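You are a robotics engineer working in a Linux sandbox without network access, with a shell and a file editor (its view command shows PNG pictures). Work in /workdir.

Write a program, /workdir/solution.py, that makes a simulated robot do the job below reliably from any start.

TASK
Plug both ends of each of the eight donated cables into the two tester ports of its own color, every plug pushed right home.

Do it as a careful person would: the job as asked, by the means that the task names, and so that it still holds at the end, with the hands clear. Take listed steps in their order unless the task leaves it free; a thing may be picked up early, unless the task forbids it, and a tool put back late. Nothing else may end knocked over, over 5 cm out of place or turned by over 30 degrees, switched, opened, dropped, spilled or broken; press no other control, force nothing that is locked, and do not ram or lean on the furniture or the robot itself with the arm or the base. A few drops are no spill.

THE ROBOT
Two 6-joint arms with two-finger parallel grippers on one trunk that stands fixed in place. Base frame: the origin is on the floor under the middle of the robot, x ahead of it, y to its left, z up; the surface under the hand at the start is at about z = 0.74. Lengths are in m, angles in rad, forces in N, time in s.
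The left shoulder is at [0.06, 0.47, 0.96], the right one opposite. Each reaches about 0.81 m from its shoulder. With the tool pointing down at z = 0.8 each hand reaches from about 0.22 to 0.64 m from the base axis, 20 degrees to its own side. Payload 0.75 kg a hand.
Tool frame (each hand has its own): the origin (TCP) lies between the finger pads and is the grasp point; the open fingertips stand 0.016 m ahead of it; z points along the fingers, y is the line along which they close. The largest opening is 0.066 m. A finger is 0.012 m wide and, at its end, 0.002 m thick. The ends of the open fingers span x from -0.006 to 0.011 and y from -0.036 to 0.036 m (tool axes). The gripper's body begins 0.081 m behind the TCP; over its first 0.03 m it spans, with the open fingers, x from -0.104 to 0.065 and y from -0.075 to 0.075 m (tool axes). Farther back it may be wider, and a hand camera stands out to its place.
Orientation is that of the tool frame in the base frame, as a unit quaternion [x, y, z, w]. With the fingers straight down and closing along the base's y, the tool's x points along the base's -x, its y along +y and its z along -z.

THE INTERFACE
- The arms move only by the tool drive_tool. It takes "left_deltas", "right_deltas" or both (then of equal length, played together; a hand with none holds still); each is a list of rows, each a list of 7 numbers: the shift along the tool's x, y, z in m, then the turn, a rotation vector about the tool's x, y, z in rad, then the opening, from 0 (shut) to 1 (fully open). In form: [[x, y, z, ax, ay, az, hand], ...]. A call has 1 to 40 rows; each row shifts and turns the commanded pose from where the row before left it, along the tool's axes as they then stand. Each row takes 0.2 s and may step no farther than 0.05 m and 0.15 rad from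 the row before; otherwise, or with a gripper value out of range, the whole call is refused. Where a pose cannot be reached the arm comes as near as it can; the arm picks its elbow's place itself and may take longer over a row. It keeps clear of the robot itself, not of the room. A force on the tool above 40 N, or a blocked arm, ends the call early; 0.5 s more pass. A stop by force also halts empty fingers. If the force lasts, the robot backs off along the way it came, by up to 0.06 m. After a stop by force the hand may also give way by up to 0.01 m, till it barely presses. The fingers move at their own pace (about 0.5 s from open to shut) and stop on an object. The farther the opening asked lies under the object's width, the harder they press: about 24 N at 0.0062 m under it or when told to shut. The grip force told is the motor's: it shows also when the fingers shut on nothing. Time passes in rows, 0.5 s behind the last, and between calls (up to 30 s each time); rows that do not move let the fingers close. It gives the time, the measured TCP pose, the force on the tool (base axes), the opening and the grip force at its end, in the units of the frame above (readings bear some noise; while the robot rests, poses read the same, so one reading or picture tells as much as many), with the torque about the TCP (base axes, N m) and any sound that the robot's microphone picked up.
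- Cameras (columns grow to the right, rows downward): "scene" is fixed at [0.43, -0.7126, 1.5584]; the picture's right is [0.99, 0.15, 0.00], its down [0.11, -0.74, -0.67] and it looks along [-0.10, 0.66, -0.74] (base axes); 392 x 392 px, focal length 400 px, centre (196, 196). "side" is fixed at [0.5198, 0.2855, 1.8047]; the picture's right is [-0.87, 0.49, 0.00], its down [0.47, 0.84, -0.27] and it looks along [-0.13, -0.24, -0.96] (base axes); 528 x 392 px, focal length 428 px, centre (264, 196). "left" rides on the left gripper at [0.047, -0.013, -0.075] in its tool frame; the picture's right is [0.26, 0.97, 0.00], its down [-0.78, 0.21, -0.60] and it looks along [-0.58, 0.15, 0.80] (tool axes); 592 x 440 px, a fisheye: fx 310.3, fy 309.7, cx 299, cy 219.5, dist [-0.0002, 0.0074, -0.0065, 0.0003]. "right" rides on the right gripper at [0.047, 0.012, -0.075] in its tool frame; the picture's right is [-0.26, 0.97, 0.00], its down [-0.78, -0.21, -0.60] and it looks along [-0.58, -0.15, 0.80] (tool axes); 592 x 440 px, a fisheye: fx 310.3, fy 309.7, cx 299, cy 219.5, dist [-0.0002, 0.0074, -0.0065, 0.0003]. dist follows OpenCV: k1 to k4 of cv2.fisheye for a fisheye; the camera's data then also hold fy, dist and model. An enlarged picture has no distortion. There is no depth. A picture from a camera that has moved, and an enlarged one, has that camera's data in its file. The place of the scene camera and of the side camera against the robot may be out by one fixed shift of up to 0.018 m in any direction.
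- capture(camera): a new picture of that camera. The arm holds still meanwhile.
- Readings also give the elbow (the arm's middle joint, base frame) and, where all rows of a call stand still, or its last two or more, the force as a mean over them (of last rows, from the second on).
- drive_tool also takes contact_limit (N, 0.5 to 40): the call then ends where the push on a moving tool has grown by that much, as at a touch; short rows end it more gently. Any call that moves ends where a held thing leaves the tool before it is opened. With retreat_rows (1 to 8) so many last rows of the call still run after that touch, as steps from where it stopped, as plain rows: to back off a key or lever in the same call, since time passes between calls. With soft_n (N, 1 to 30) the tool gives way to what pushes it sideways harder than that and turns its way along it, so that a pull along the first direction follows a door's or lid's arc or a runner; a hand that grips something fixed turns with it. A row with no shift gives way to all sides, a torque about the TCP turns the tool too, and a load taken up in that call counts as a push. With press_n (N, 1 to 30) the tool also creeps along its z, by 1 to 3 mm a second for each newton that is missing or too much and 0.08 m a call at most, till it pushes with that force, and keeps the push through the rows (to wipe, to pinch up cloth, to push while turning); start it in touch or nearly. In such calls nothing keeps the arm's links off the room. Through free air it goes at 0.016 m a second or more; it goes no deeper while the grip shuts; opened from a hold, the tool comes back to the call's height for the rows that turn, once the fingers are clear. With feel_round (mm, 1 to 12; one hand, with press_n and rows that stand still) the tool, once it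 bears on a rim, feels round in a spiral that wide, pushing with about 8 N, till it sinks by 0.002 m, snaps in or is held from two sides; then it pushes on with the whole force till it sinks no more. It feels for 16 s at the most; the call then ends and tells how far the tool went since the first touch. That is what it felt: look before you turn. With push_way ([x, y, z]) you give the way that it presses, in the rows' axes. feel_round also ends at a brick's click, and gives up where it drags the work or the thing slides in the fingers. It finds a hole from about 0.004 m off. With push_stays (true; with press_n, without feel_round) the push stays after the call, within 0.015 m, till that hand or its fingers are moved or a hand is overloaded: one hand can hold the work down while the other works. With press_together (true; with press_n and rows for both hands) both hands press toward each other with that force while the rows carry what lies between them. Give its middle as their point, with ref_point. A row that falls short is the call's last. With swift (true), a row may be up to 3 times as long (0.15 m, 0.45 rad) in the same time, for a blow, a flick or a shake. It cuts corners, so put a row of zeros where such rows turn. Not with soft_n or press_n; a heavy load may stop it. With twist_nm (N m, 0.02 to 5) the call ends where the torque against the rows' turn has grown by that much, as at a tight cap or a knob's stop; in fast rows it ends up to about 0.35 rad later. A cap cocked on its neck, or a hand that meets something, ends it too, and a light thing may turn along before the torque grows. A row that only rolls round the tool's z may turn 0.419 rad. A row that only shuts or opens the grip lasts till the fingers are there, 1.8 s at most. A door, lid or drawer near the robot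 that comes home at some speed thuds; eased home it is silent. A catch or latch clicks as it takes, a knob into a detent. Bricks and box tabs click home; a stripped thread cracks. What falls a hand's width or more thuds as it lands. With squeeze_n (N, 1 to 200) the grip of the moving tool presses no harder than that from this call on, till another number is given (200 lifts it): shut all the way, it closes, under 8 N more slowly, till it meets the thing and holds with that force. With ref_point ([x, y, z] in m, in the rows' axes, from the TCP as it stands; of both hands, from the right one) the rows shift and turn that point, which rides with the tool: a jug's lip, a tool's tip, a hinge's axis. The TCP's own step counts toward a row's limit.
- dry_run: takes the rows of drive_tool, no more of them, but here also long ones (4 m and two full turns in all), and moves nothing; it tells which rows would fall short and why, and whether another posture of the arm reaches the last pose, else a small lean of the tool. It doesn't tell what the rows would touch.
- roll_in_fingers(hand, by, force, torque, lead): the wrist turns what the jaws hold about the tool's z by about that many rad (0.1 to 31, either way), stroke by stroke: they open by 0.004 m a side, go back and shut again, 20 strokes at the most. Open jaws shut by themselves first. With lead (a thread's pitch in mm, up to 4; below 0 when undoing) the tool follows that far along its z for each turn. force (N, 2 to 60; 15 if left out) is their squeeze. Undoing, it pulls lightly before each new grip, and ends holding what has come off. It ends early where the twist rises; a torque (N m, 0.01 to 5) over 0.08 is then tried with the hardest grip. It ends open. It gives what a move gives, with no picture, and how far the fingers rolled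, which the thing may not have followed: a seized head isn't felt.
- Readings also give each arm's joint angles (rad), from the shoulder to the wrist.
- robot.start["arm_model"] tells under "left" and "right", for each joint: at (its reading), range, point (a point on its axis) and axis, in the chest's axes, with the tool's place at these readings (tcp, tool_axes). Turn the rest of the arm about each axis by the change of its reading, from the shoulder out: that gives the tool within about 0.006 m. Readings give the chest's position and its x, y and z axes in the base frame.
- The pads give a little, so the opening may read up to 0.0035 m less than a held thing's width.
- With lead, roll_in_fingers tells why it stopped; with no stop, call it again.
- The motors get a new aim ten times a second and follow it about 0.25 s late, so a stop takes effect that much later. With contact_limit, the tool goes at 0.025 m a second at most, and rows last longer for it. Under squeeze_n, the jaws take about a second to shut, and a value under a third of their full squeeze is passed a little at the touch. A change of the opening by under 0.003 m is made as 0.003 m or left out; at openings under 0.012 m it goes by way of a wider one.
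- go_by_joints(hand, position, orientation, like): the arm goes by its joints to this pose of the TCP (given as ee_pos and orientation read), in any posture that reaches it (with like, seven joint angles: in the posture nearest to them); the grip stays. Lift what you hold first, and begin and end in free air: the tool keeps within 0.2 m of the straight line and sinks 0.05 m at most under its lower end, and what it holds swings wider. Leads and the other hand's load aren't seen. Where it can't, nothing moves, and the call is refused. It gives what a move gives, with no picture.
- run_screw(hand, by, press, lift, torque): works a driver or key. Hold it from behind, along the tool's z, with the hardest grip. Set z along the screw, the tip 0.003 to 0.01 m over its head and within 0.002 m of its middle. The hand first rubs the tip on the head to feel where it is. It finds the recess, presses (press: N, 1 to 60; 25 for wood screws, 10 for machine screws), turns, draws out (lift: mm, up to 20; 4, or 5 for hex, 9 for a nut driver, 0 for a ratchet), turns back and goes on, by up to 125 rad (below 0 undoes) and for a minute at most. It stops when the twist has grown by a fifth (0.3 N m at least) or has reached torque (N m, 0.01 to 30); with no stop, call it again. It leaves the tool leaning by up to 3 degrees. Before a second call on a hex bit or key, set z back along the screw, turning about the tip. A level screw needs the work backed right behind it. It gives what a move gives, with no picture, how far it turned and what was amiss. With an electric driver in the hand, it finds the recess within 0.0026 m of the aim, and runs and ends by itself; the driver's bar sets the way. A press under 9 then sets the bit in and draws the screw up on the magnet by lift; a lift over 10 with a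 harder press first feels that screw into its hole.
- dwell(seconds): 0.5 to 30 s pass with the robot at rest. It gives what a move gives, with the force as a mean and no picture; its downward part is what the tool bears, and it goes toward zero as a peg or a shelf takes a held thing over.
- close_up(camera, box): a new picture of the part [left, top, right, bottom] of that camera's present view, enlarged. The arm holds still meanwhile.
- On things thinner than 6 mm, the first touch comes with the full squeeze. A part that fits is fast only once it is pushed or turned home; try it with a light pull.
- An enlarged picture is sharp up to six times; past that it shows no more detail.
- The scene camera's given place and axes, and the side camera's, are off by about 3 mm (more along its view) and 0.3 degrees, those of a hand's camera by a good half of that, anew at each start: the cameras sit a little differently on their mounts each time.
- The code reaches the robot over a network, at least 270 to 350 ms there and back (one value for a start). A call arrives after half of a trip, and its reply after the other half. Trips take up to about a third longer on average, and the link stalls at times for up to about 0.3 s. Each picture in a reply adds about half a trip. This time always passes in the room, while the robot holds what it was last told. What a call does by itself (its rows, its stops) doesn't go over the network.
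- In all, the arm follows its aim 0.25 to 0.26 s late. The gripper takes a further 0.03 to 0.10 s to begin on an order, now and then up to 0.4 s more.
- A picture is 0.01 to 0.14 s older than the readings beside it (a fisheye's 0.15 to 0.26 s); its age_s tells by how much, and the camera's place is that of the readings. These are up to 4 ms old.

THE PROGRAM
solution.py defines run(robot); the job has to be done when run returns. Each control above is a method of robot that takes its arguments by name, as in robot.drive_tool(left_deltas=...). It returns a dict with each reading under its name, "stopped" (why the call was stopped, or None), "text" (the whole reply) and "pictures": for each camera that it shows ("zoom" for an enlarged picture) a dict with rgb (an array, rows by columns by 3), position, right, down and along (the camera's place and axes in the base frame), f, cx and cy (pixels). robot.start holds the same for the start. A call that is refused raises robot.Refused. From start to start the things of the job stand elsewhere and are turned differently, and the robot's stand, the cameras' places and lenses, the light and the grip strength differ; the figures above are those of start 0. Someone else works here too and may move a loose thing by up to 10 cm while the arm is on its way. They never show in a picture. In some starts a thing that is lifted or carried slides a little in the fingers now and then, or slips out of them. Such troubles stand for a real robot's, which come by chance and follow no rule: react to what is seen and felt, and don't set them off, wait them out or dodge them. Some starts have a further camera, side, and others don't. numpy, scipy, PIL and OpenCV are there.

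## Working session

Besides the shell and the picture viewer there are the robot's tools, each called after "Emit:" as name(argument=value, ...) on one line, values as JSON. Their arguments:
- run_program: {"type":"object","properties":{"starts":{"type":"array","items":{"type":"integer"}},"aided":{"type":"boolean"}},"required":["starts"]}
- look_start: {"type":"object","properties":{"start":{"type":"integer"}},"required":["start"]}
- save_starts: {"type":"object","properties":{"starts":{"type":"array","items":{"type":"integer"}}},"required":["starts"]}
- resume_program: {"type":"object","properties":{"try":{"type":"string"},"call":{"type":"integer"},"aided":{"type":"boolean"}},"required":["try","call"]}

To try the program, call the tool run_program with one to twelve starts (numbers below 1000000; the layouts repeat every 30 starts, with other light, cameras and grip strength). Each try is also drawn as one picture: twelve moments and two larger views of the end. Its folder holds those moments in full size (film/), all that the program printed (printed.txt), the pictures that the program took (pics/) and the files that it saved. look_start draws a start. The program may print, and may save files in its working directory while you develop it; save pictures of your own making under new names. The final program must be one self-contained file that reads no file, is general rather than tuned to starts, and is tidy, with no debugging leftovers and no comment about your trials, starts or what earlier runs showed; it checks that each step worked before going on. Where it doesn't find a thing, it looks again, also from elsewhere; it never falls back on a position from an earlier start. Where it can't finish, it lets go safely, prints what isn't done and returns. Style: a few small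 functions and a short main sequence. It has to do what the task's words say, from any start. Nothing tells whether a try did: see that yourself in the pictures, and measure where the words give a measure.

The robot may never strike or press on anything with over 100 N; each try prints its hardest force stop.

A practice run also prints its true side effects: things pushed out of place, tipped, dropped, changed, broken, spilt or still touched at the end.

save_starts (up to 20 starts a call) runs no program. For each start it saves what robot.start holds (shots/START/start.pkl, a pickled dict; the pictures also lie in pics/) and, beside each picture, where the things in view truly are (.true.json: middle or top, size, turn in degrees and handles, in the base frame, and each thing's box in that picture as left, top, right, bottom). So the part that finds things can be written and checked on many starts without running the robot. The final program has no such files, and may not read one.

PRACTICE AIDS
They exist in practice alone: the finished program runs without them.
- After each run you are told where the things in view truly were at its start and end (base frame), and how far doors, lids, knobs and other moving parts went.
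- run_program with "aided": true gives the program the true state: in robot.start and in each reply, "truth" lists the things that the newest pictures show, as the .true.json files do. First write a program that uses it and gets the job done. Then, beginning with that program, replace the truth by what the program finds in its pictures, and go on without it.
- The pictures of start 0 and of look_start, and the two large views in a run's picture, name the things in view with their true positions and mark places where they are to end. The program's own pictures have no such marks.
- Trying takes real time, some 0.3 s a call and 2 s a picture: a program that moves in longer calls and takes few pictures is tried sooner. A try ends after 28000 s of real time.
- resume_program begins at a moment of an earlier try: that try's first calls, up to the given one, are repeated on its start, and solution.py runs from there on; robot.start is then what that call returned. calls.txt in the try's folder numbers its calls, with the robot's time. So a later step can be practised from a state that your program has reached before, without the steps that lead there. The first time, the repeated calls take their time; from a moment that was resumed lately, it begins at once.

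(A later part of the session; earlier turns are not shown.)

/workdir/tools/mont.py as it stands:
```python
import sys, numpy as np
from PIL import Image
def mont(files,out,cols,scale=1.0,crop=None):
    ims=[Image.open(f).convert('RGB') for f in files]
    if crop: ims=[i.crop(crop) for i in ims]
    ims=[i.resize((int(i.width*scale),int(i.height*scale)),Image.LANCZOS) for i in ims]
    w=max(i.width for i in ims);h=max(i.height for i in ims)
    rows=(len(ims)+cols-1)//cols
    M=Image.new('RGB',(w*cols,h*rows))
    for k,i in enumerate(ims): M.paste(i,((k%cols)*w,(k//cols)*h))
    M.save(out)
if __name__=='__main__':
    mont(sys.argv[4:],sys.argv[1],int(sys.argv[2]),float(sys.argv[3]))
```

View /workdir/v/a.png

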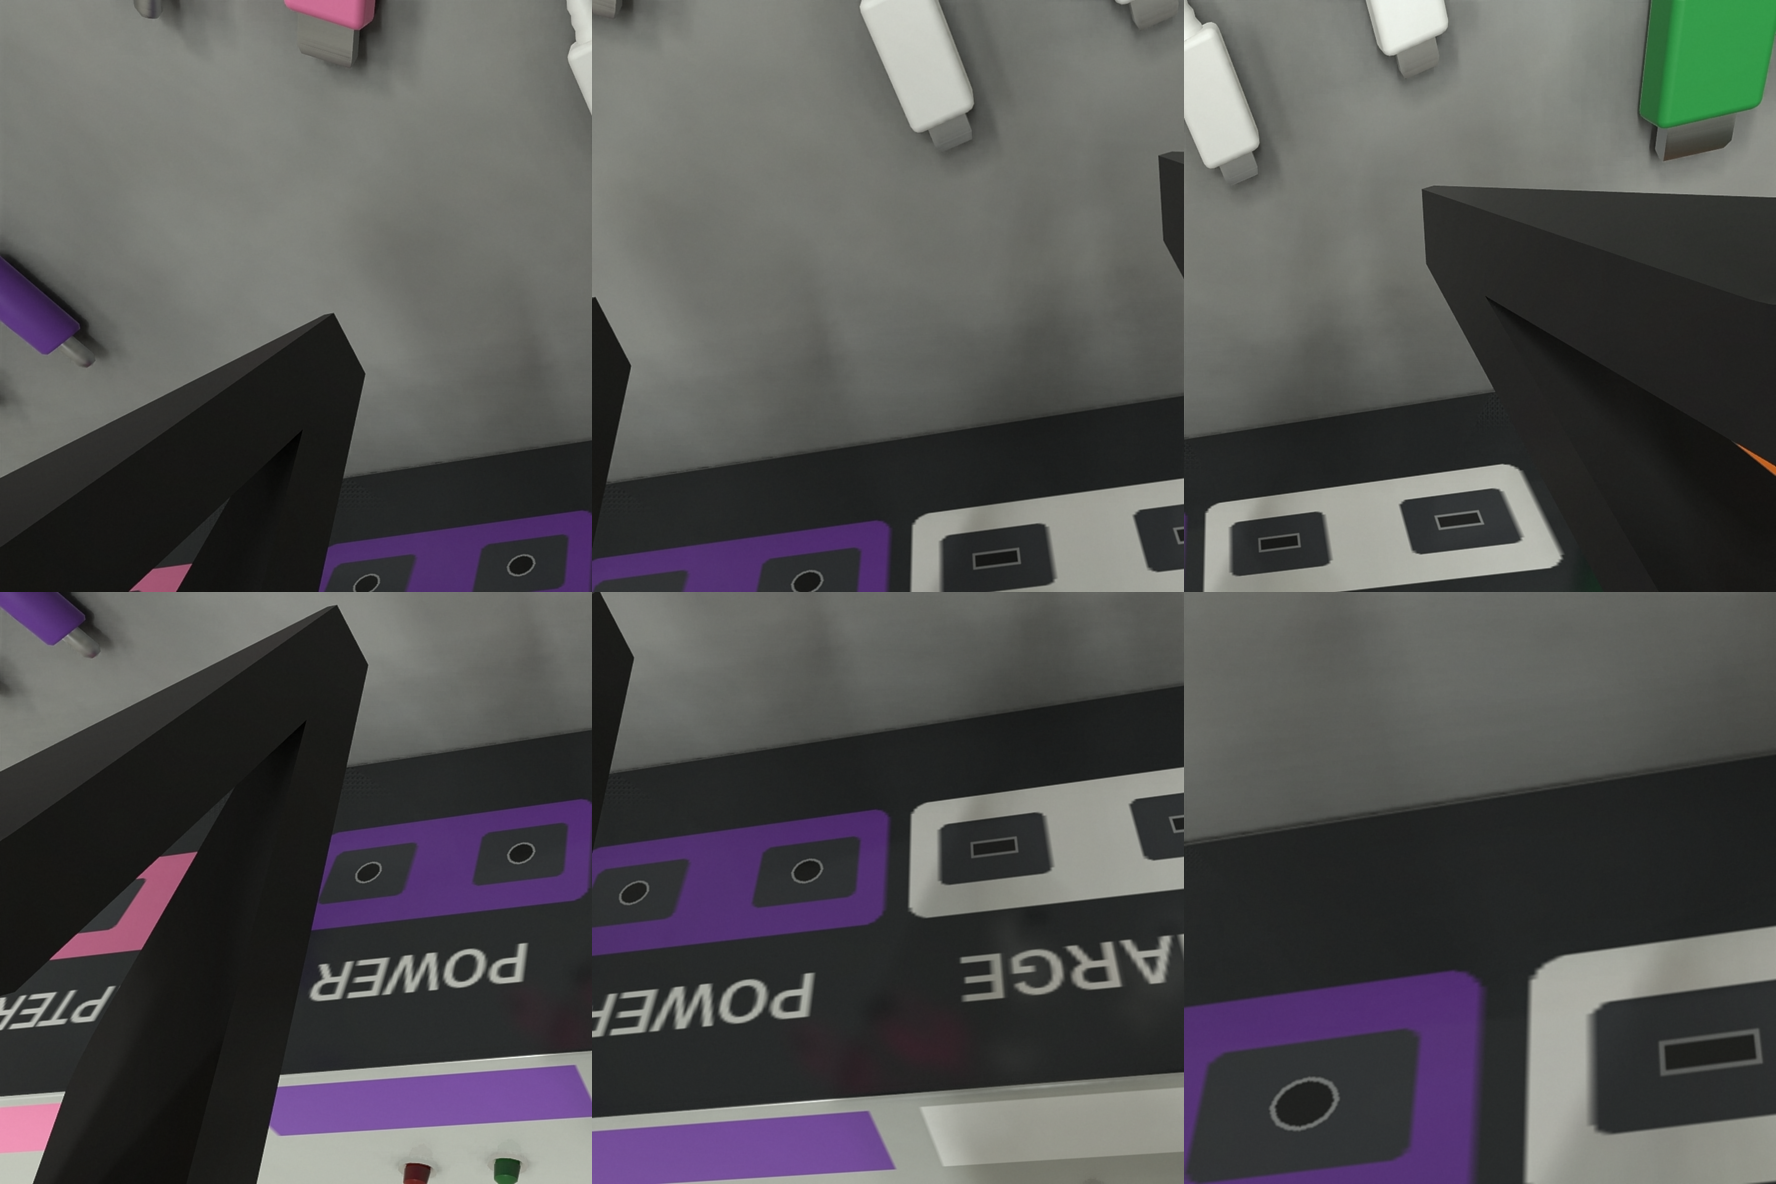

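```bash
cd /workdir; cat > solution.py <<'E'
import numpy as np, pickle, os, sys
from scipy.spatial.transform import Rotation as Rot
DOWN=np.array([[-1.,0,0],[0,1,0],[0,0,-1]])
def tool(yaw=0,tilt=0):
    return Rot.from_euler('z',yaw,degrees=True).as_matrix()@Rot.from_euler('y',-tilt,degrees=True).as_matrix()@DOWN
class Arm:
    def __init__(s,robot,name):
        s.robot=robot; s.n=name; s.read(robot.start); s.open=1.0
    def read(s,r):
        s.r=r; s.p=np.array(r[s.n+'_ee_pos']); s.R=Rot.from_quat(r[s.n+'_orientation']).as_matrix()
    def go(s,p,R,opening=None,step=0.03,**k):
        if opening is not None: s.open=opening
        d=np.array(p)-s.p; w=Rot.from_matrix(s.R.T@R).as_rotvec()
        n=int(max(1,np.ceil(np.linalg.norm(d)/step),np.ceil(np.linalg.norm(w)/0.12)))
        rows=[[*( (s.R@Rot.from_rotvec(w*i/n).as_matrix()).T@d/n),*(w/n),s.open] for i in range(n)]
        rows.append([0]*6+[s.open])
        r=s.robot.drive_tool(**{s.n+'_deltas':[[float(x) for x in q] for q in rows]},**k); s.read(r)
        print(s.n,'go',np.round(p,4),'err',np.round(s.p-p,4),np.round(np.degrees(Rot.from_matrix(R.T@s.R).as_rotvec()),1),r['stopped'],r[s.n+'_force'],r[s.n+'_joint angles'])
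        return r
def run(robot):
    print(os.getcwd(), os.path.exists('/workdir/tools'), os.cpu_count())
    L=Arm(robot,'left'); R=Arm(robot,'right')
    L.go([0.3,0.35,1.0],tool())
    for A,ys in ((R,[-0.26,-0.18,-0.10,-0.02]),(L,[0.30,0.22,0.14,0.06])):
        for y in ys:
            A.go([0.47,y,0.80],tool(0,20))
            robot.capture(camera=A.n)
            robot.close_up(camera=A.n,box=[170,100,430,360])
        robot.capture(camera='scene');robot.capture(camera='side')
        A.go([0.3,-0.35 if A is R else 0.35,1.0],tool())
    for A,ps in ((R,[(0.41,-0.33),(0.37,-0.23),(0.39,-0.155),(0.405,-0.045)]),(L,[(0.41,0.34),(0.385,0.207),(0.445,0.155),(0.408,0.035)])):
        for x,y in ps:
            A.go([x+0.01,y,0.80],tool(0,0))
            robot.capture(camera=A.n)
            robot.close_up(camera=A.n,box=[170,20,430,280])
        A.go([0.3,-0.35 if A is R else 0.35,1.0],tool())
E
```

```text
(no output)
```

Emit:
run_program(starts=[0])

```text
start 0: the program ran to its end; ended at 68 s after 57 calls; force stops 0; side effects: none; picture: runs/004_start0/film.png
truly, at the start (base frame, m): red cable middle [0.286, 0.201, 0.743]; red plug middle [0.386, 0.23, 0.745], turned -86.0 degrees; red plug middle [0.382, 0.185, 0.745], turned -86.0 degrees; blue cable middle [0.327, 0.289, 0.743]; blue plug middle [0.396, 0.358, 0.747], turned -58.0 degrees; blue plug middle [0.425, 0.323, 0.747], turned -58.0 degrees; yellow cable middle [0.35, 0.147, 0.743]; yellow plug middle [0.447, 0.177, 0.746], turned -85.0 degrees; yellow plug middle [0.445, 0.132, 0.746], turned -85.0 degrees; green cable middle [0.306, -0.05, 0.743]; green plug middle [0.4, -0.025, 0.746], turned -88.0 degrees; green plug middle [0.408, -0.069, 0.746], turned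 -88.0 degrees; orange cable middle [0.302, 0.032, 0.743]; orange plug middle [0.41, 0.058, 0.747], turned -87.0 degrees; orange plug middle [0.406, 0.013, 0.747], turned -87.0 degrees; white cable middle [0.296, -0.175, 0.743]
truly, at the end (base frame, m): red cable middle [0.286, 0.201, 0.743]; red plug middle [0.386, 0.23, 0.745], turned -86.0 degrees; red plug middle [0.382, 0.185, 0.745], turned -86.0 degrees; blue cable middle [0.327, 0.289, 0.743]; blue plug middle [0.396, 0.358, 0.747], turned -58.0 degrees; blue plug middle [0.425, 0.323, 0.747], turned -58.0 degrees; yellow cable middle [0.35, 0.147, 0.743]; yellow plug middle [0.447, 0.177, 0.746], turned -85.0 degrees; yellow plug middle [0.445, 0.132, 0.746], turned -85.0 degrees; green cable middle [0.306, -0.05, 0.743]; green plug middle [0.4, -0.025, 0.746], turned -88.0 degrees; green plug middle [0.408, -0.069, 0.746], turned -88.0 degrees; orange cable middle [0.302, 0.032, 0.743]; orange plug middle [0.41, 0.058, 0.747], turned -87.0 degrees; orange plug middle [0.406, 0.013, 0.747], turned -87.0 degrees; white cable middle [0.296, -0.175, 0.743]
[0.824, 0.747, 0.0, 1.353, -0.349, 0.834, 1.033]
right go [ 0.47 -0.02  0.8 ] err [-0.0007  0.0023 -0.0007] [0.  0.2 0. ] None [-9.0, -12.2, 1.4] [0.923, 0.972, 0.0, 0.913, -0.314, 1.065, 1.049]
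right go [ 0.3  -0.35  1.  ] err [ 0.0001  0.0021 -0.0013] [-0.8 -0.2  0.6] None [4.7, 4.2, 1.5] [0.463, -0.278, 0.0, 2.072, 0.01, 1.339, 0.469]
left go [0.47 0.3  0.8 ] err [-0.0082  0.0012  0.0031] [0.1 0.8 0.5] None [-6.5, 2.4, 2.3] [0.464, 0.405, 0.0, 1.991, -0.33, 0.466, 0.73]
left go [0.47 0.22 0.8 ] err [ 0.0051  0.0036 -0.0011] [-0.2 -0.3 -0.3] None [-6.3, 6.2, 1.4] [0.62, 0.532, 0.0, 1.778, -0.384, 0.576, 0.922]
left go [0.47 0.14 0.8 ] err [0.0013 0.0018 0.    ] [-0.4 -0.   0.3] None [-7.2, 7.2, 0.7] [0.764, 0.658, 0.0, 1.529, -0.368, 0.738, 1.009]
left go [0.47 0.06 0.8 ] err [ 0.0016 -0.0006 -0.0015] [-0.4 -0.2  0.3] None [-8.8, 10.0, 2.0] [0.878, 0.848, 0.0, 1.162, -0.342, 0.934, 1.051]
left go [0.3  0.35 1.  ] err [-0.0008 -0.0038 -0.004 ] [ 1.  -0.3 -0.6] None [5.0, -3.7, 1.5] [0.468, -0.279, 0.0, 2.082, 0.014, 1.326, 0.475]
right go [ 0.42 -0.33  0.8 ] err [-0.0039 -0.0017  0.0003] [-0.1  0.1 -0.2] None [-6.3, -2.3, 3.1] [0.368, 0.398, 0.0, 1.962, 0.005, 0.782, 0.361]
right go [ 0.38 -0.23  0.8 ] err [ 0.002  -0.0028  0.0007] [ 0.3  0.1 -0.3] None [-5.2, -3.7, 1.7] [0.635, 0.442, 0.0, 1.883, -0.003, 0.822, 0.632]
right go [ 0.4   -0.155  0.8  ] err [ 0.0016 -0.0004 -0.0016] [0.5 0.1 0.1] None [-5.5, -5.9, 2.0] [0.745, 0.611, 0.0, 1.576, -0.003, 0.962, 0.749]
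right go [ 0.415 -0.045  0.8  ] err [0.0009 0.0004 0.0001] [ 0.2 -0.2  0. ] None [-9.3, -10.7, 1.6] [0.876, 0.901, 0.0, 1.011, -0.005, 1.234, 0.876]
right go [ 0.3  -0.35  1.  ] err [-0.0026  0.0046 -0.0046] [-0.5 -0.2  0.2] None [5.8, 3.5, 0.6] [0.478, -0.278, 0.0, 2.084, 0.007, 1.328, 0.48]
left go [0.42 0.34 0.8 ] err [-0.0068 -0.0008 -0.0011] [0.5 0.6 0.1] None [-7.4, 1.9, 2.0] [0.349, 0.391, 0.0, 1.983, 0.014, 0.775, 0.337]
left go [0.395 0.207 0.8  ] err [0.0029 0.0062 0.0019] [-0.6  0.   0.5] None [-6.7, 6.5, 1.5] [0.653, 0.499, 0.0, 1.772, -0.01, 0.878, 0.653]
left go [0.455 0.155 0.8  ] err [ 0.0024  0.0012 -0.0013] [-0.2 -0.3 -0.1] None [-8.2, 7.2, 1.4] [0.67, 0.728, 0.0, 1.351, -0.005, 1.061, 0.674]
left go [0.418 0.035 0.8  ] err [-0.0001 -0.0011 -0.0018] [-0.6  0.1 -0.1] None [-10.0, 13.3, 1.2] [0.885, 0.949, 0.0, 0.918, -0.003, 1.281, 0.888]
left go [0.3  0.35 1.  ] err [ 0.0003 -0.0015 -0.0038] [ 0.9 -0.3 -0.1] None [5.4, -4.9, 0.9] [0.461, -0.278, 0.0, 2.08, 0.012, 1.328, 0.459]
```

```bash
cd /workdir; head -5 runs/004_start0/printed.txt; ls runs/004_start0/pics | grep png | tr '\n' ' '; python3 - <<'E'
import glob,sys
sys.path.insert(0,'tools')
from mont import mont
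from PIL import Image
z=sorted(glob.glob('runs/004_start0/pics/*zoom.png'))
for i,f in enumerate(z):
    Image.open(f).rotate(180).save(f'v/t{i}.png')
mont([f'v/t{i}.png' for i in range(8)],'v/a.png',4,0.8)
mont([f'v/t{i}.png' for i in range(8,16)],'v/b.png',4,0.8)
E
```

```text
/workdir/runs/004_start0 True 2
left go [0.3  0.35 1.  ] err [-0.0002 -0.0021 -0.0018] [ 0.6  0.  -0.1] None [4.9, -3.4, 2.6] [0.463, -0.274, 0.0, 2.072, 0.01, 1.342, 0.461]
right go [ 0.47 -0.26  0.8 ] err [-0.0002  0.0021  0.0026] [-0.3  0.2  0.1] None [-1.4, -1.5, 3.7] [0.552, 0.466, 0.0, 1.883, -0.354, 0.517, 0.834]
right go [ 0.47 -0.18  0.8 ] err [-0.0008 -0.0056 -0.0024] [ 0.2 -0.  -0.3] None [-6.2, -5.1, 2.8] [0.696, 0.581, 0.0, 1.688, -0.38, 0.639, 0.974]
right go [ 0.47 -0.1   0.8 ] err [0.0019 0.0006 0.0001] [ 0.3 -0.  -0.1] None [-7.1, -8.6, 0.9] [0.824, 0.747, 0.0, 1.353, -0.349, 0.834, 1.033]
000_left.png 000_right.png 000_scene.png 000_side.png 004_right.png 005_zoom.png 007_right.png 008_zoom.png 011_right.png 012_zoom.png 014_right.png 015_zoom.png 016_scene.png 017_side.png 021_left.png 022_zoom.png 024_left.png 025_zoom.png 028_left.png 029_zoom.png 031_left.png 032_zoom.png 033_scene.png 034_side.png 038_right.png 039_zoom.png 041_right.png 042_zoom.png 045_right.png 046_zoom.png 048_right.png 049_zoom.png 053_left.png 054_zoom.png 057_left.png 058_zoom.png 060_left.png 061_zoom.png 064_left.png 065_zoom.png 
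```

View /workdir/v/a.png

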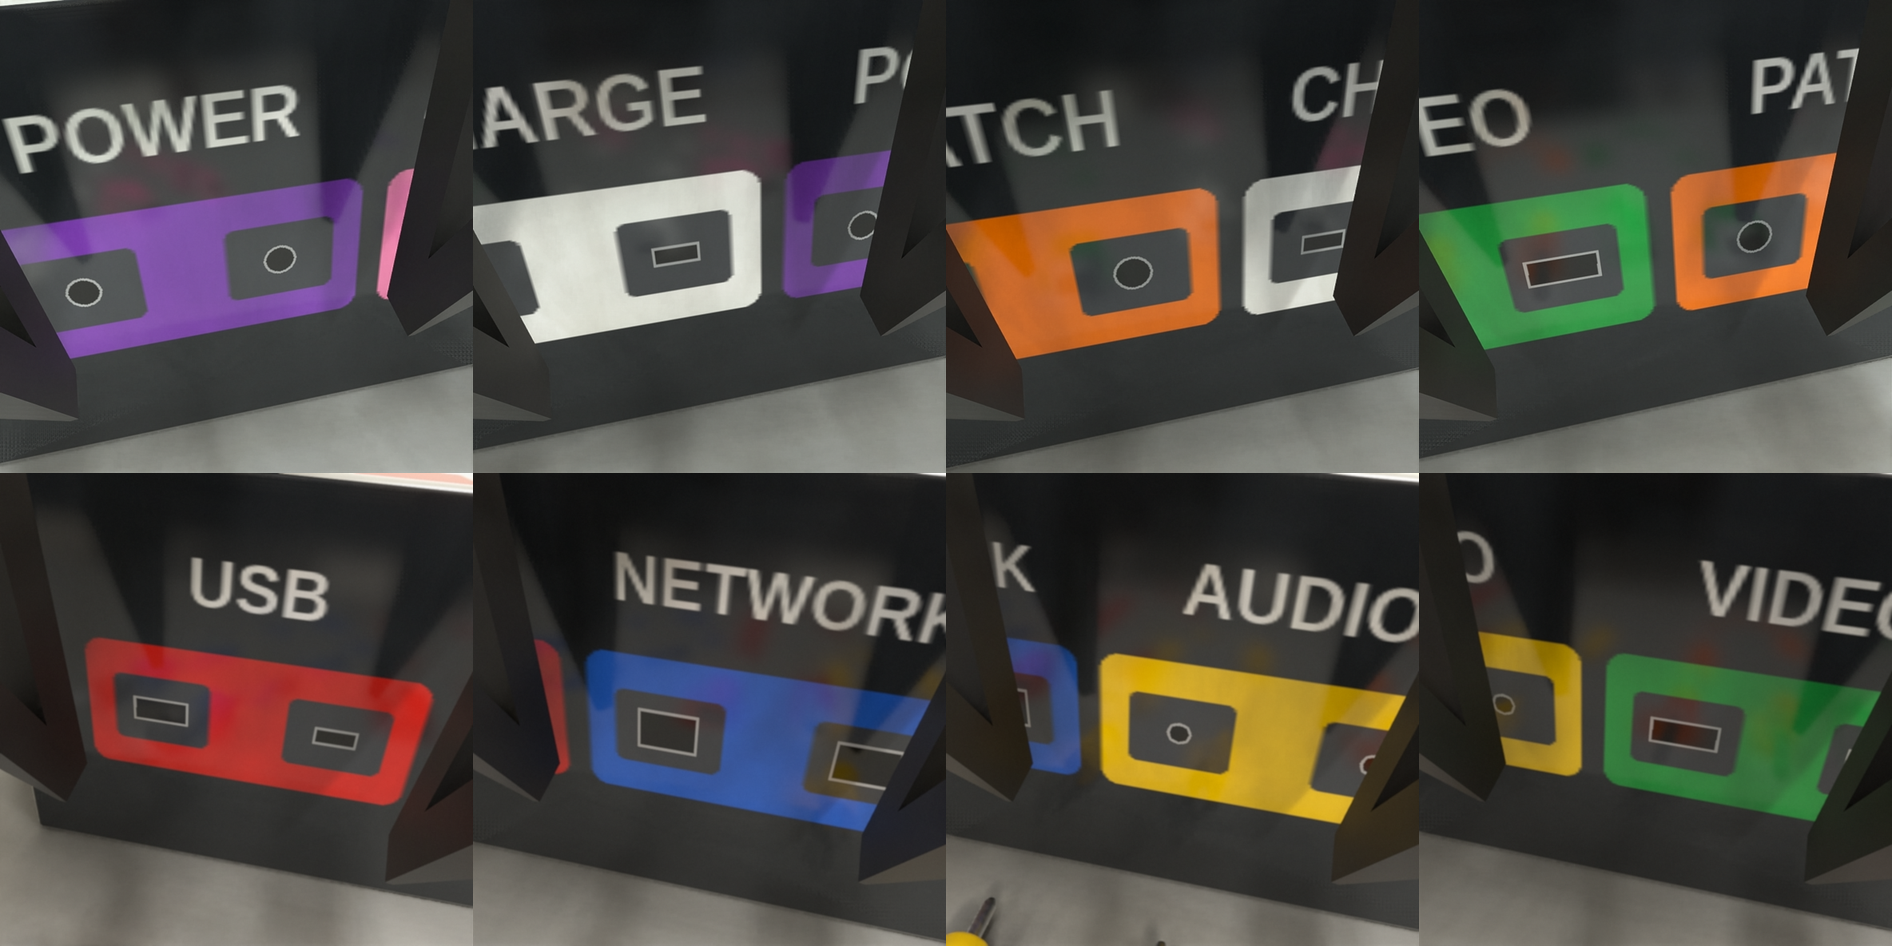

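View /workdir/v/b.png

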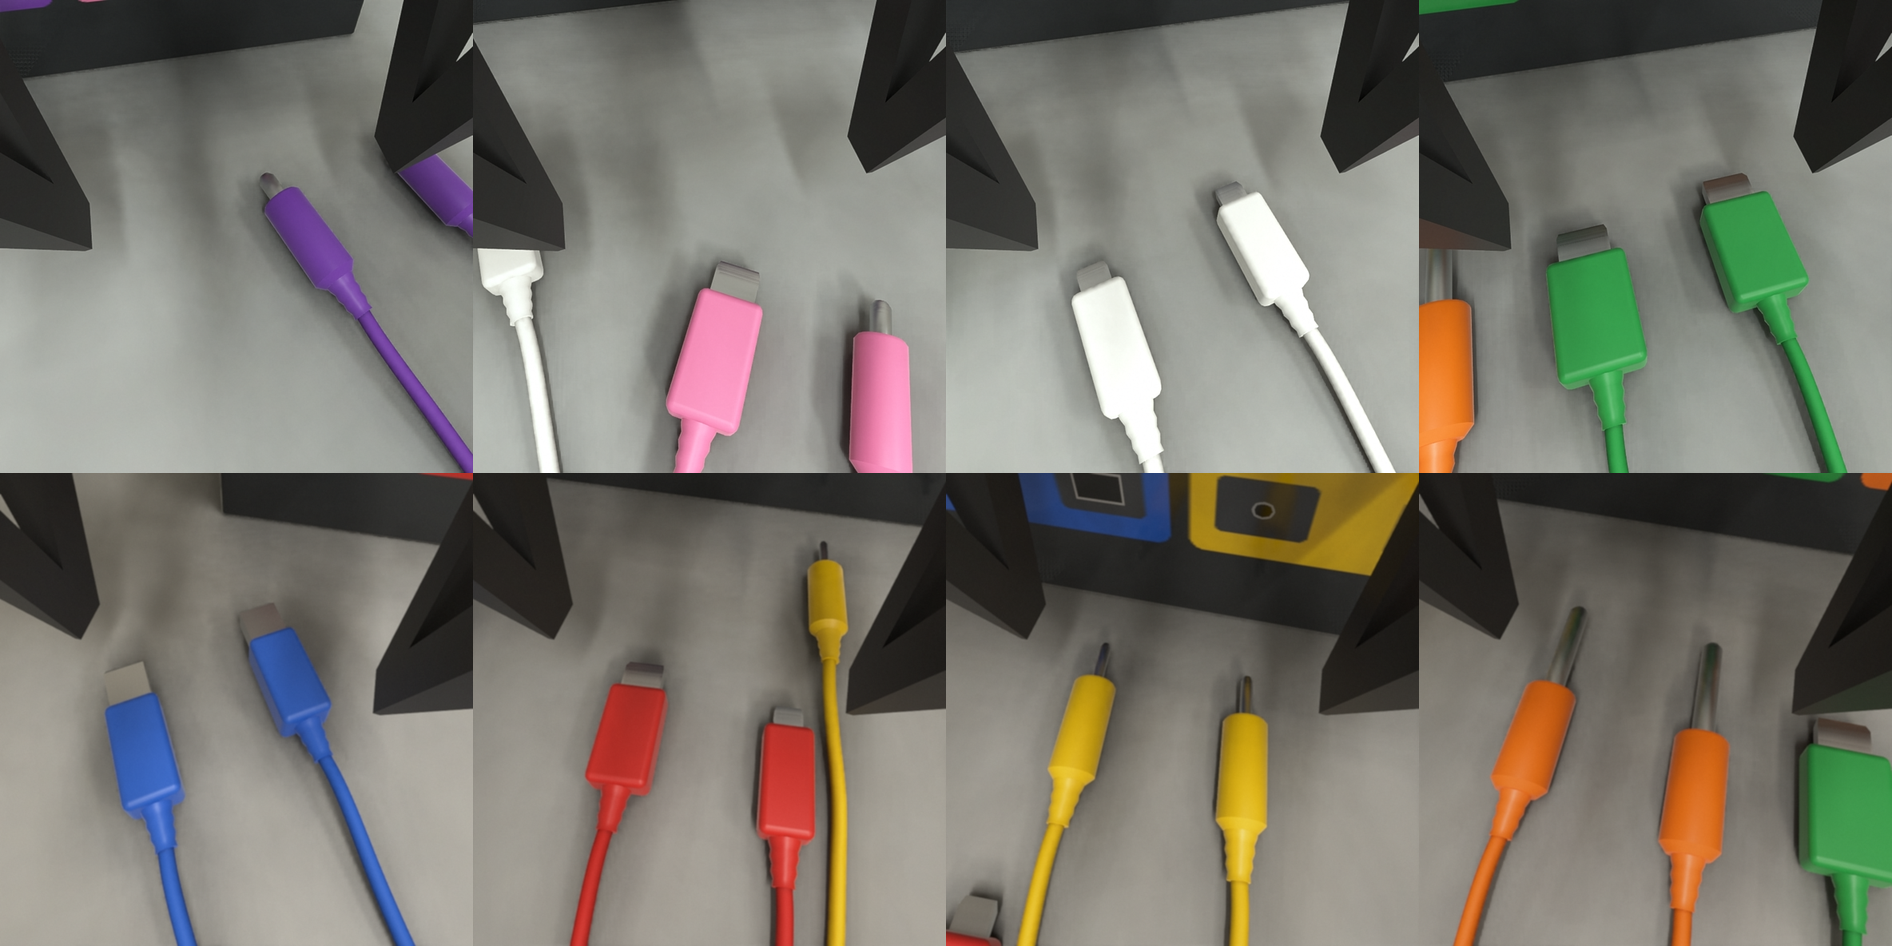

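```bash
cd /workdir; python3 - <<'E'
import glob,sys
sys.path.insert(0,'tools')
from mont import mont
P='runs/004_start0/pics/'
mont([P+f for f in ['004_right.png','038_right.png','048_right.png','021_left.png','057_left.png','064_left.png']],'v/a.png',3,1)
mont([P+f for f in ['016_scene.png','017_side.png']],'v/b.png',2,1.8)
E
```

```text
(no output)
```

View /workdir/v/a.png

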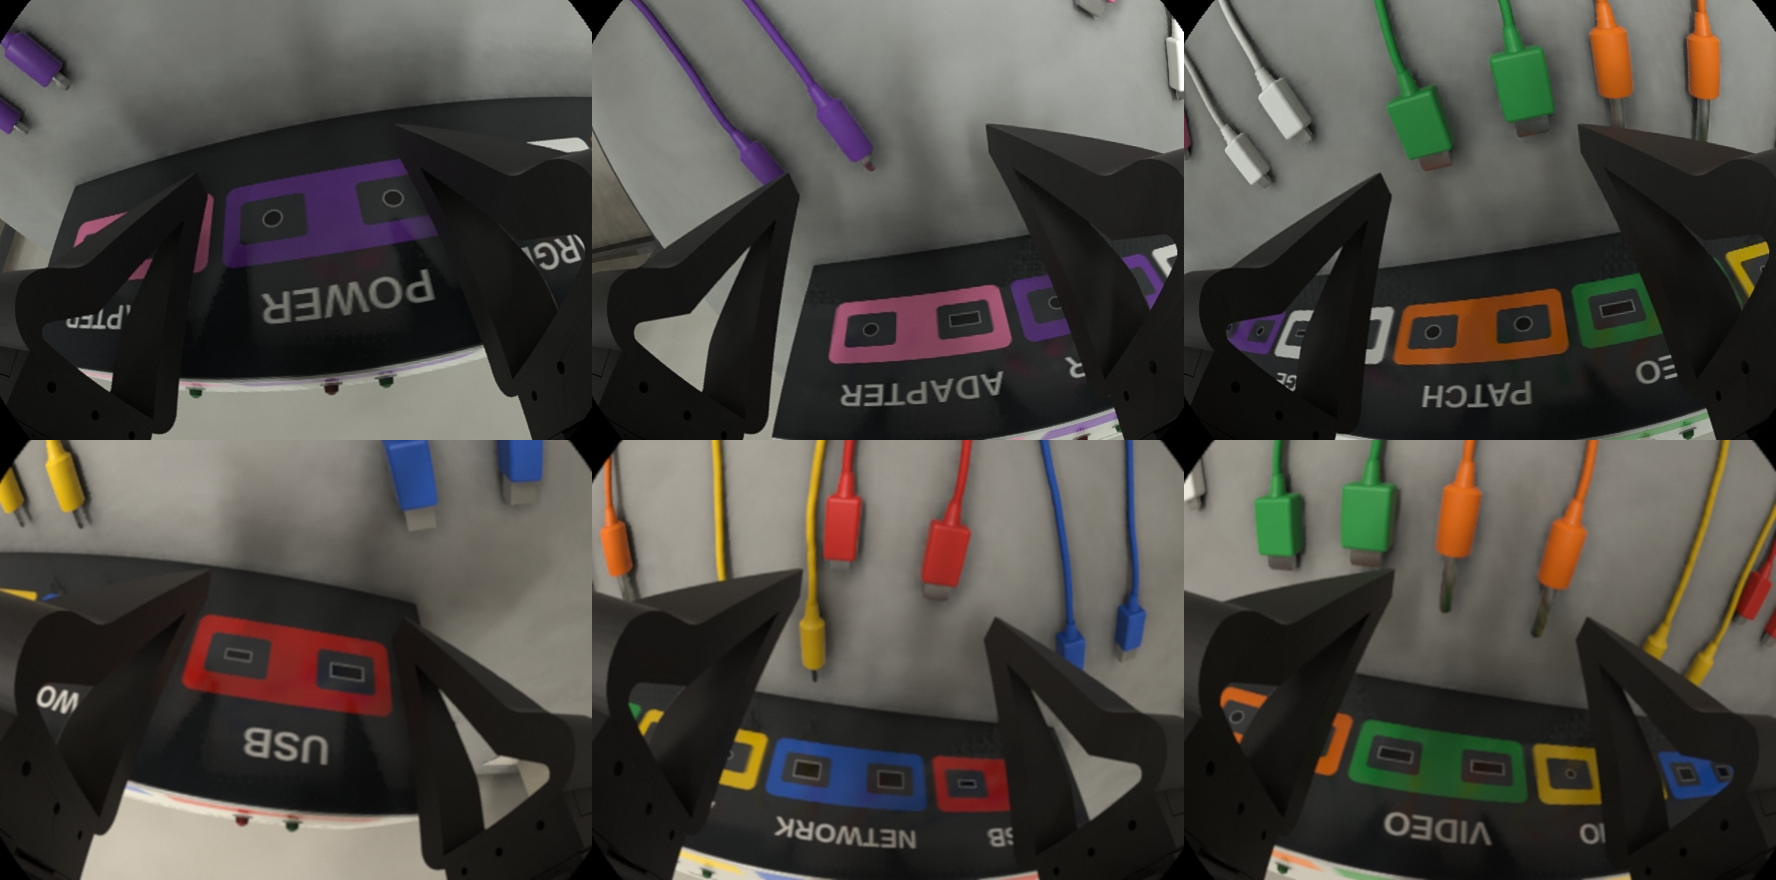

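View /workdir/v/b.png

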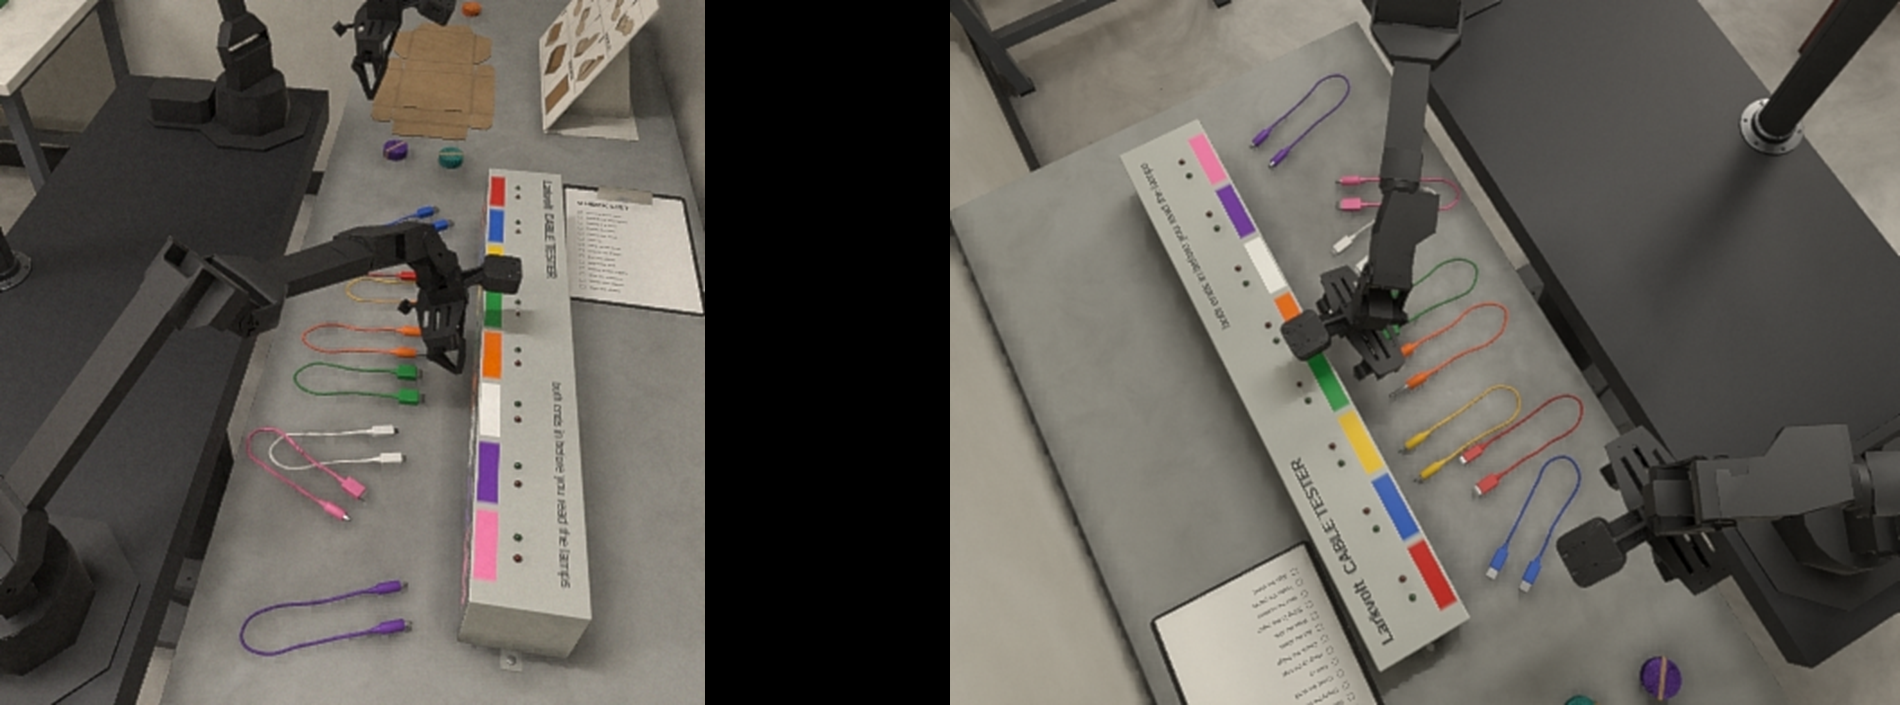

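```bash
cd /workdir; cat > tools/dev.py <<'E'
import json, numpy as np, cv2, glob, pickle
from PIL import Image
np.set_printoptions(precision=4,suppress=True,linewidth=170)
def load(path):
    path=path.replace('.png','')
    d=json.load(open(path+'.json')); d={k:(np.array(v) if isinstance(v,list) else v) for k,v in d.items()}
    d['rgb']=np.array(Image.open(path+'.png').convert('RGB')); return d
def save(a,path,scale=1):
    a=np.asarray(a)
    if a.dtype!=np.uint8: a=np.clip(a*(255 if a.max()<=1.5 else 1),0,255).astype(np.uint8)
    if scale!=1: a=cv2.resize(a,None,fx=scale,fy=scale,interpolation=cv2.INTER_CUBIC if scale>1 else cv2.INTER_AREA)
    Image.fromarray(a).save(path)
def grid(ims,cols):
    ims=[np.dstack([i]*3) if i.ndim==2 else i for i in ims]
    h=max(i.shape[0] for i in ims); w=max(i.shape[1] for i in ims)
    M=np.zeros((h*((len(ims)+cols-1)//cols),w*cols,3),np.uint8)
    for k,i in enumerate(ims): M[(k//cols)*h:(k//cols)*h+i.shape[0],(k%cols)*w:(k%cols)*w+i.shape[1]]=i
    return M
E
cat > /tmp/a.py <<'E'
import sys; sys.path.insert(0,'/workdir/tools')
from dev import *
P='/workdir/runs/004_start0/pics/'
a=load(P+'016_scene');b=load(P+'017_side')
def ray(c,u,v):
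    d=c['along']+c['right']*(u-c['cx'])/c['f']+c['down']*(v-c['cy'])/c['f']; return c['position'],d/np.linalg.norm(d)
def tri(*rs):
    A=sum(np.eye(3)-np.outer(d,d) for p,d in rs); B=sum((np.eye(3)-np.outer(d,d))@p for p,d in rs)
    x=np.linalg.solve(A,B); return x,[np.linalg.norm(np.cross(x-p,d)) for p,d in rs]
for s,t in (((490,169),(519,618)),((468,604),(249,119)),((591,617),(170,153)),((561,174),(431,671)),((407,397),(445,330))):
    print(tri(ray(a,s[0]/1.8,s[1]/1.8),ray(b,t[0]/1.8,t[1]/1.8)))
E
python3 /tmp/a.py; cat runs/004_start0/pics/005_zoom.json; cat runs/004_start0/pics/004_right.json; for s in 1 2 3 4 5; do python3 -c "
import json
for c in ('left','right'):
    d=json.load(open('shots/$s/pics/000_%s.json'%c)); print($s,c,d['f'],d['fy'],d['cx'],d['cy'],d['dist'])
"; done
```

```text
(array([0.5   , 0.3549, 0.8584]), [np.float64(0.0003054002261600402), np.float64(0.00030540022616000603)])
(array([ 0.4981, -0.4044,  0.8538]), [np.float64(0.0008224219089892321), np.float64(0.0008224219089894694)])
(array([ 0.6158, -0.4029,  0.8626]), [np.float64(0.0014452248182292536), np.float64(0.0014452248182294247)])
(array([0.6169, 0.3551, 0.8606]), [np.float64(0.00026480705127108003), np.float64(0.0002648070512709206)])
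(array([ 0.3988, -0.0387,  0.7143]), [np.float64(0.009110904952373863), np.float64(0.009110904952373943)])
{"position": [0.3999, -0.2457, 0.8579], "right": [0.2384, 0.9666, 0.0942], "down": [0.5268, -0.2102, 0.8236], "along": [0.8158, -0.1467, -0.5593], "f": 614.9, "cx": 293.2, "cy": 268.7, "age_s": 0.177}{"position": [0.3999, -0.2457, 0.8579], "right": [0.2384, 0.9666, 0.0942], "down": [0.5268, -0.2103, 0.8236], "along": [0.8159, -0.1466, -0.5593], "f": 310.3, "cx": 299.0, "cy": 219.5, "fy": 309.7, "dist": [-0.0002, 0.0074, -0.0065, 0.0003], "model": "fisheye", "age_s": 0.189}1 left 310.3 309.7 299.0 219.5 [-0.0002, 0.0074, -0.0065, 0.0003]
1 right 310.3 309.7 299.0 219.5 [-0.0002, 0.0074, -0.0065, 0.0003]
2 left 310.3 309.7 299.0 219.5 [-0.0002, 0.0074, -0.0065, 0.0003]
2 right 310.3 309.7 299.0 219.5 [-0.0002, 0.0074, -0.0065, 0.0003]
3 left 310.3 309.7 299.0 219.5 [-0.0002, 0.0074, -0.0065, 0.0003]
3 right 310.3 309.7 299.0 219.5 [-0.0002, 0.0074, -0.0065, 0.0003]
4 left 310.3 309.7 299.0 219.5 [-0.0002, 0.0074, -0.0065, 0.0003]
4 right 310.3 309.7 299.0 219.5 [-0.0002, 0.0074, -0.0065, 0.0003]
5 left 310.3 309.7 299.0 219.5 [-0.0002, 0.0074, -0.0065, 0.0003]
5 right 310.3 309.7 299.0 219.5 [-0.0002, 0.0074, -0.0065, 0.0003]
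```

```bash
cd /workdir; cat > tools/cam0.py <<'E'
import numpy as np, cv2
from scipy.spatial.transform import Rotation as Rot
class Cam:
    def __init__(s,pic):
        s.rgb=pic['rgb']; s.p=np.array(pic['position'],float)
        A=np.array([pic['right'],pic['down'],pic['along']],float).T
        u,_,v=np.linalg.svd(A); s.R=u@v
        s.f=np.array([pic['f'],pic.get('fy',pic['f'])]); s.c=np.array([pic['cx'],pic['cy']])
        s.k=np.array(pic['dist']) if pic.get('model')=='fisheye' else None
    def proj(s,P):
        d=(np.asarray(P)-s.p)@s.R
        if s.k is None: return d[...,:2]/np.maximum(d[...,2:],1e-6)*s.f+s.c-0.5
        r=np.maximum(np.hypot(d[...,0],d[...,1]),1e-9); t=np.arctan2(r,d[...,2]); t2=t*t
        td=t*(1+t2*(s.k[0]+t2*(s.k[1]+t2*(s.k[2]+t2*s.k[3]))))
        return d[...,:2]*(td/r)[...,None]*s.f+s.c-0.5
    def ray(s,uv):
        m=(np.asarray(uv,float)+0.5-s.c)/s.f
        if s.k is None: d=np.concatenate([m,np.ones(m.shape[:-1]+(1,))],-1)
        else:
            td=np.maximum(np.hypot(m[...,0],m[...,1]),1e-9); t=td.copy()
            for _ in range(5):
                t2=t*t; t=td/(1+t2*(s.k[0]+t2*(s.k[1]+t2*(s.k[2]+t2*s.k[3]))))
            d=np.concatenate([m*(np.sin(t)/td)[...,None],np.cos(t)[...,None]],-1)
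        d=d/np.linalg.norm(d,axis=-1,keepdims=True)
        return d@s.R.T
    def sample(s,P,img=None):
        uv=s.proj(P).astype(np.float32)
        return cv2.remap(s.rgb if img is None else img,uv[...,0],uv[...,1],cv2.INTER_LINEAR)
E
cat > /tmp/a.py <<'E'
import sys; sys.path.insert(0,'/workdir/tools')
from dev import *; from cam0 import *
from scipy.optimize import least_squares
P='/workdir/runs/004_start0/pics/'
out=[]
for n in ['038_right','048_right','057_left','064_left','021_left']:
    c=Cam(load(P+n))
    Y,Z=np.meshgrid(np.arange(0.40,-0.45,-0.0005),np.arange(0.88,0.72,-0.0005))
    out.append(c.sample(np.dstack([Y*0+0.499,Y,Z])))
save(grid(out,1),'/workdir/v/a.png')
# zoom vs fisheye convention
f=Cam(load(P+'004_right')); z=Cam(load(P+'005_zoom'))
U,V=np.meshgrid(np.arange(592.),np.arange(592.))
for fn,zn in (('004_right','005_zoom'),('038_right','039_zoom'),('021_left','022_zoom'),('057_left','058_zoom')):
    f=Cam(load(P+fn)); z=Cam(load(P+zn)); z.p=f.p; z.R=f.R
    w=f.sample(z.ray(np.dstack([U,V]))+z.p)
    g=lambda a:cv2.GaussianBlur(cv2.cvtColor(a,cv2.COLOR_RGB2GRAY).astype(np.float32),(0,0),1.5)
    M=np.eye(2,3,dtype=np.float32)
    cc,M=cv2.findTransformECC(g(z.rgb),g(w),M,cv2.MOTION_AFFINE)
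    print(cc,M.ravel(), M@[296,296,1]-296, z.f)
E
python3 /tmp/a.py
```

```text
0.9920021761554544 [ 0.9998  0.0003 -0.5763  0.0003  0.9992 -0.6534] [-0.5741 -0.7917] [614.9 614.9]
0.9959713327110895 [ 1.0023  0.0011 -1.4743 -0.0003  0.9996  0.089 ] [-0.4591 -0.0955] [562.6 562.6]
0.9924557628221962 [ 1.     -0.0024  0.0484  0.0003  0.9968  1.3149] [-0.658  0.448] [614.9 614.9]
0.9931936329604474 [ 1.0019 -0.0017 -0.3066 -0.0024  1.0012  0.1528] [-0.2579 -0.1984] [562.6 562.6]
```

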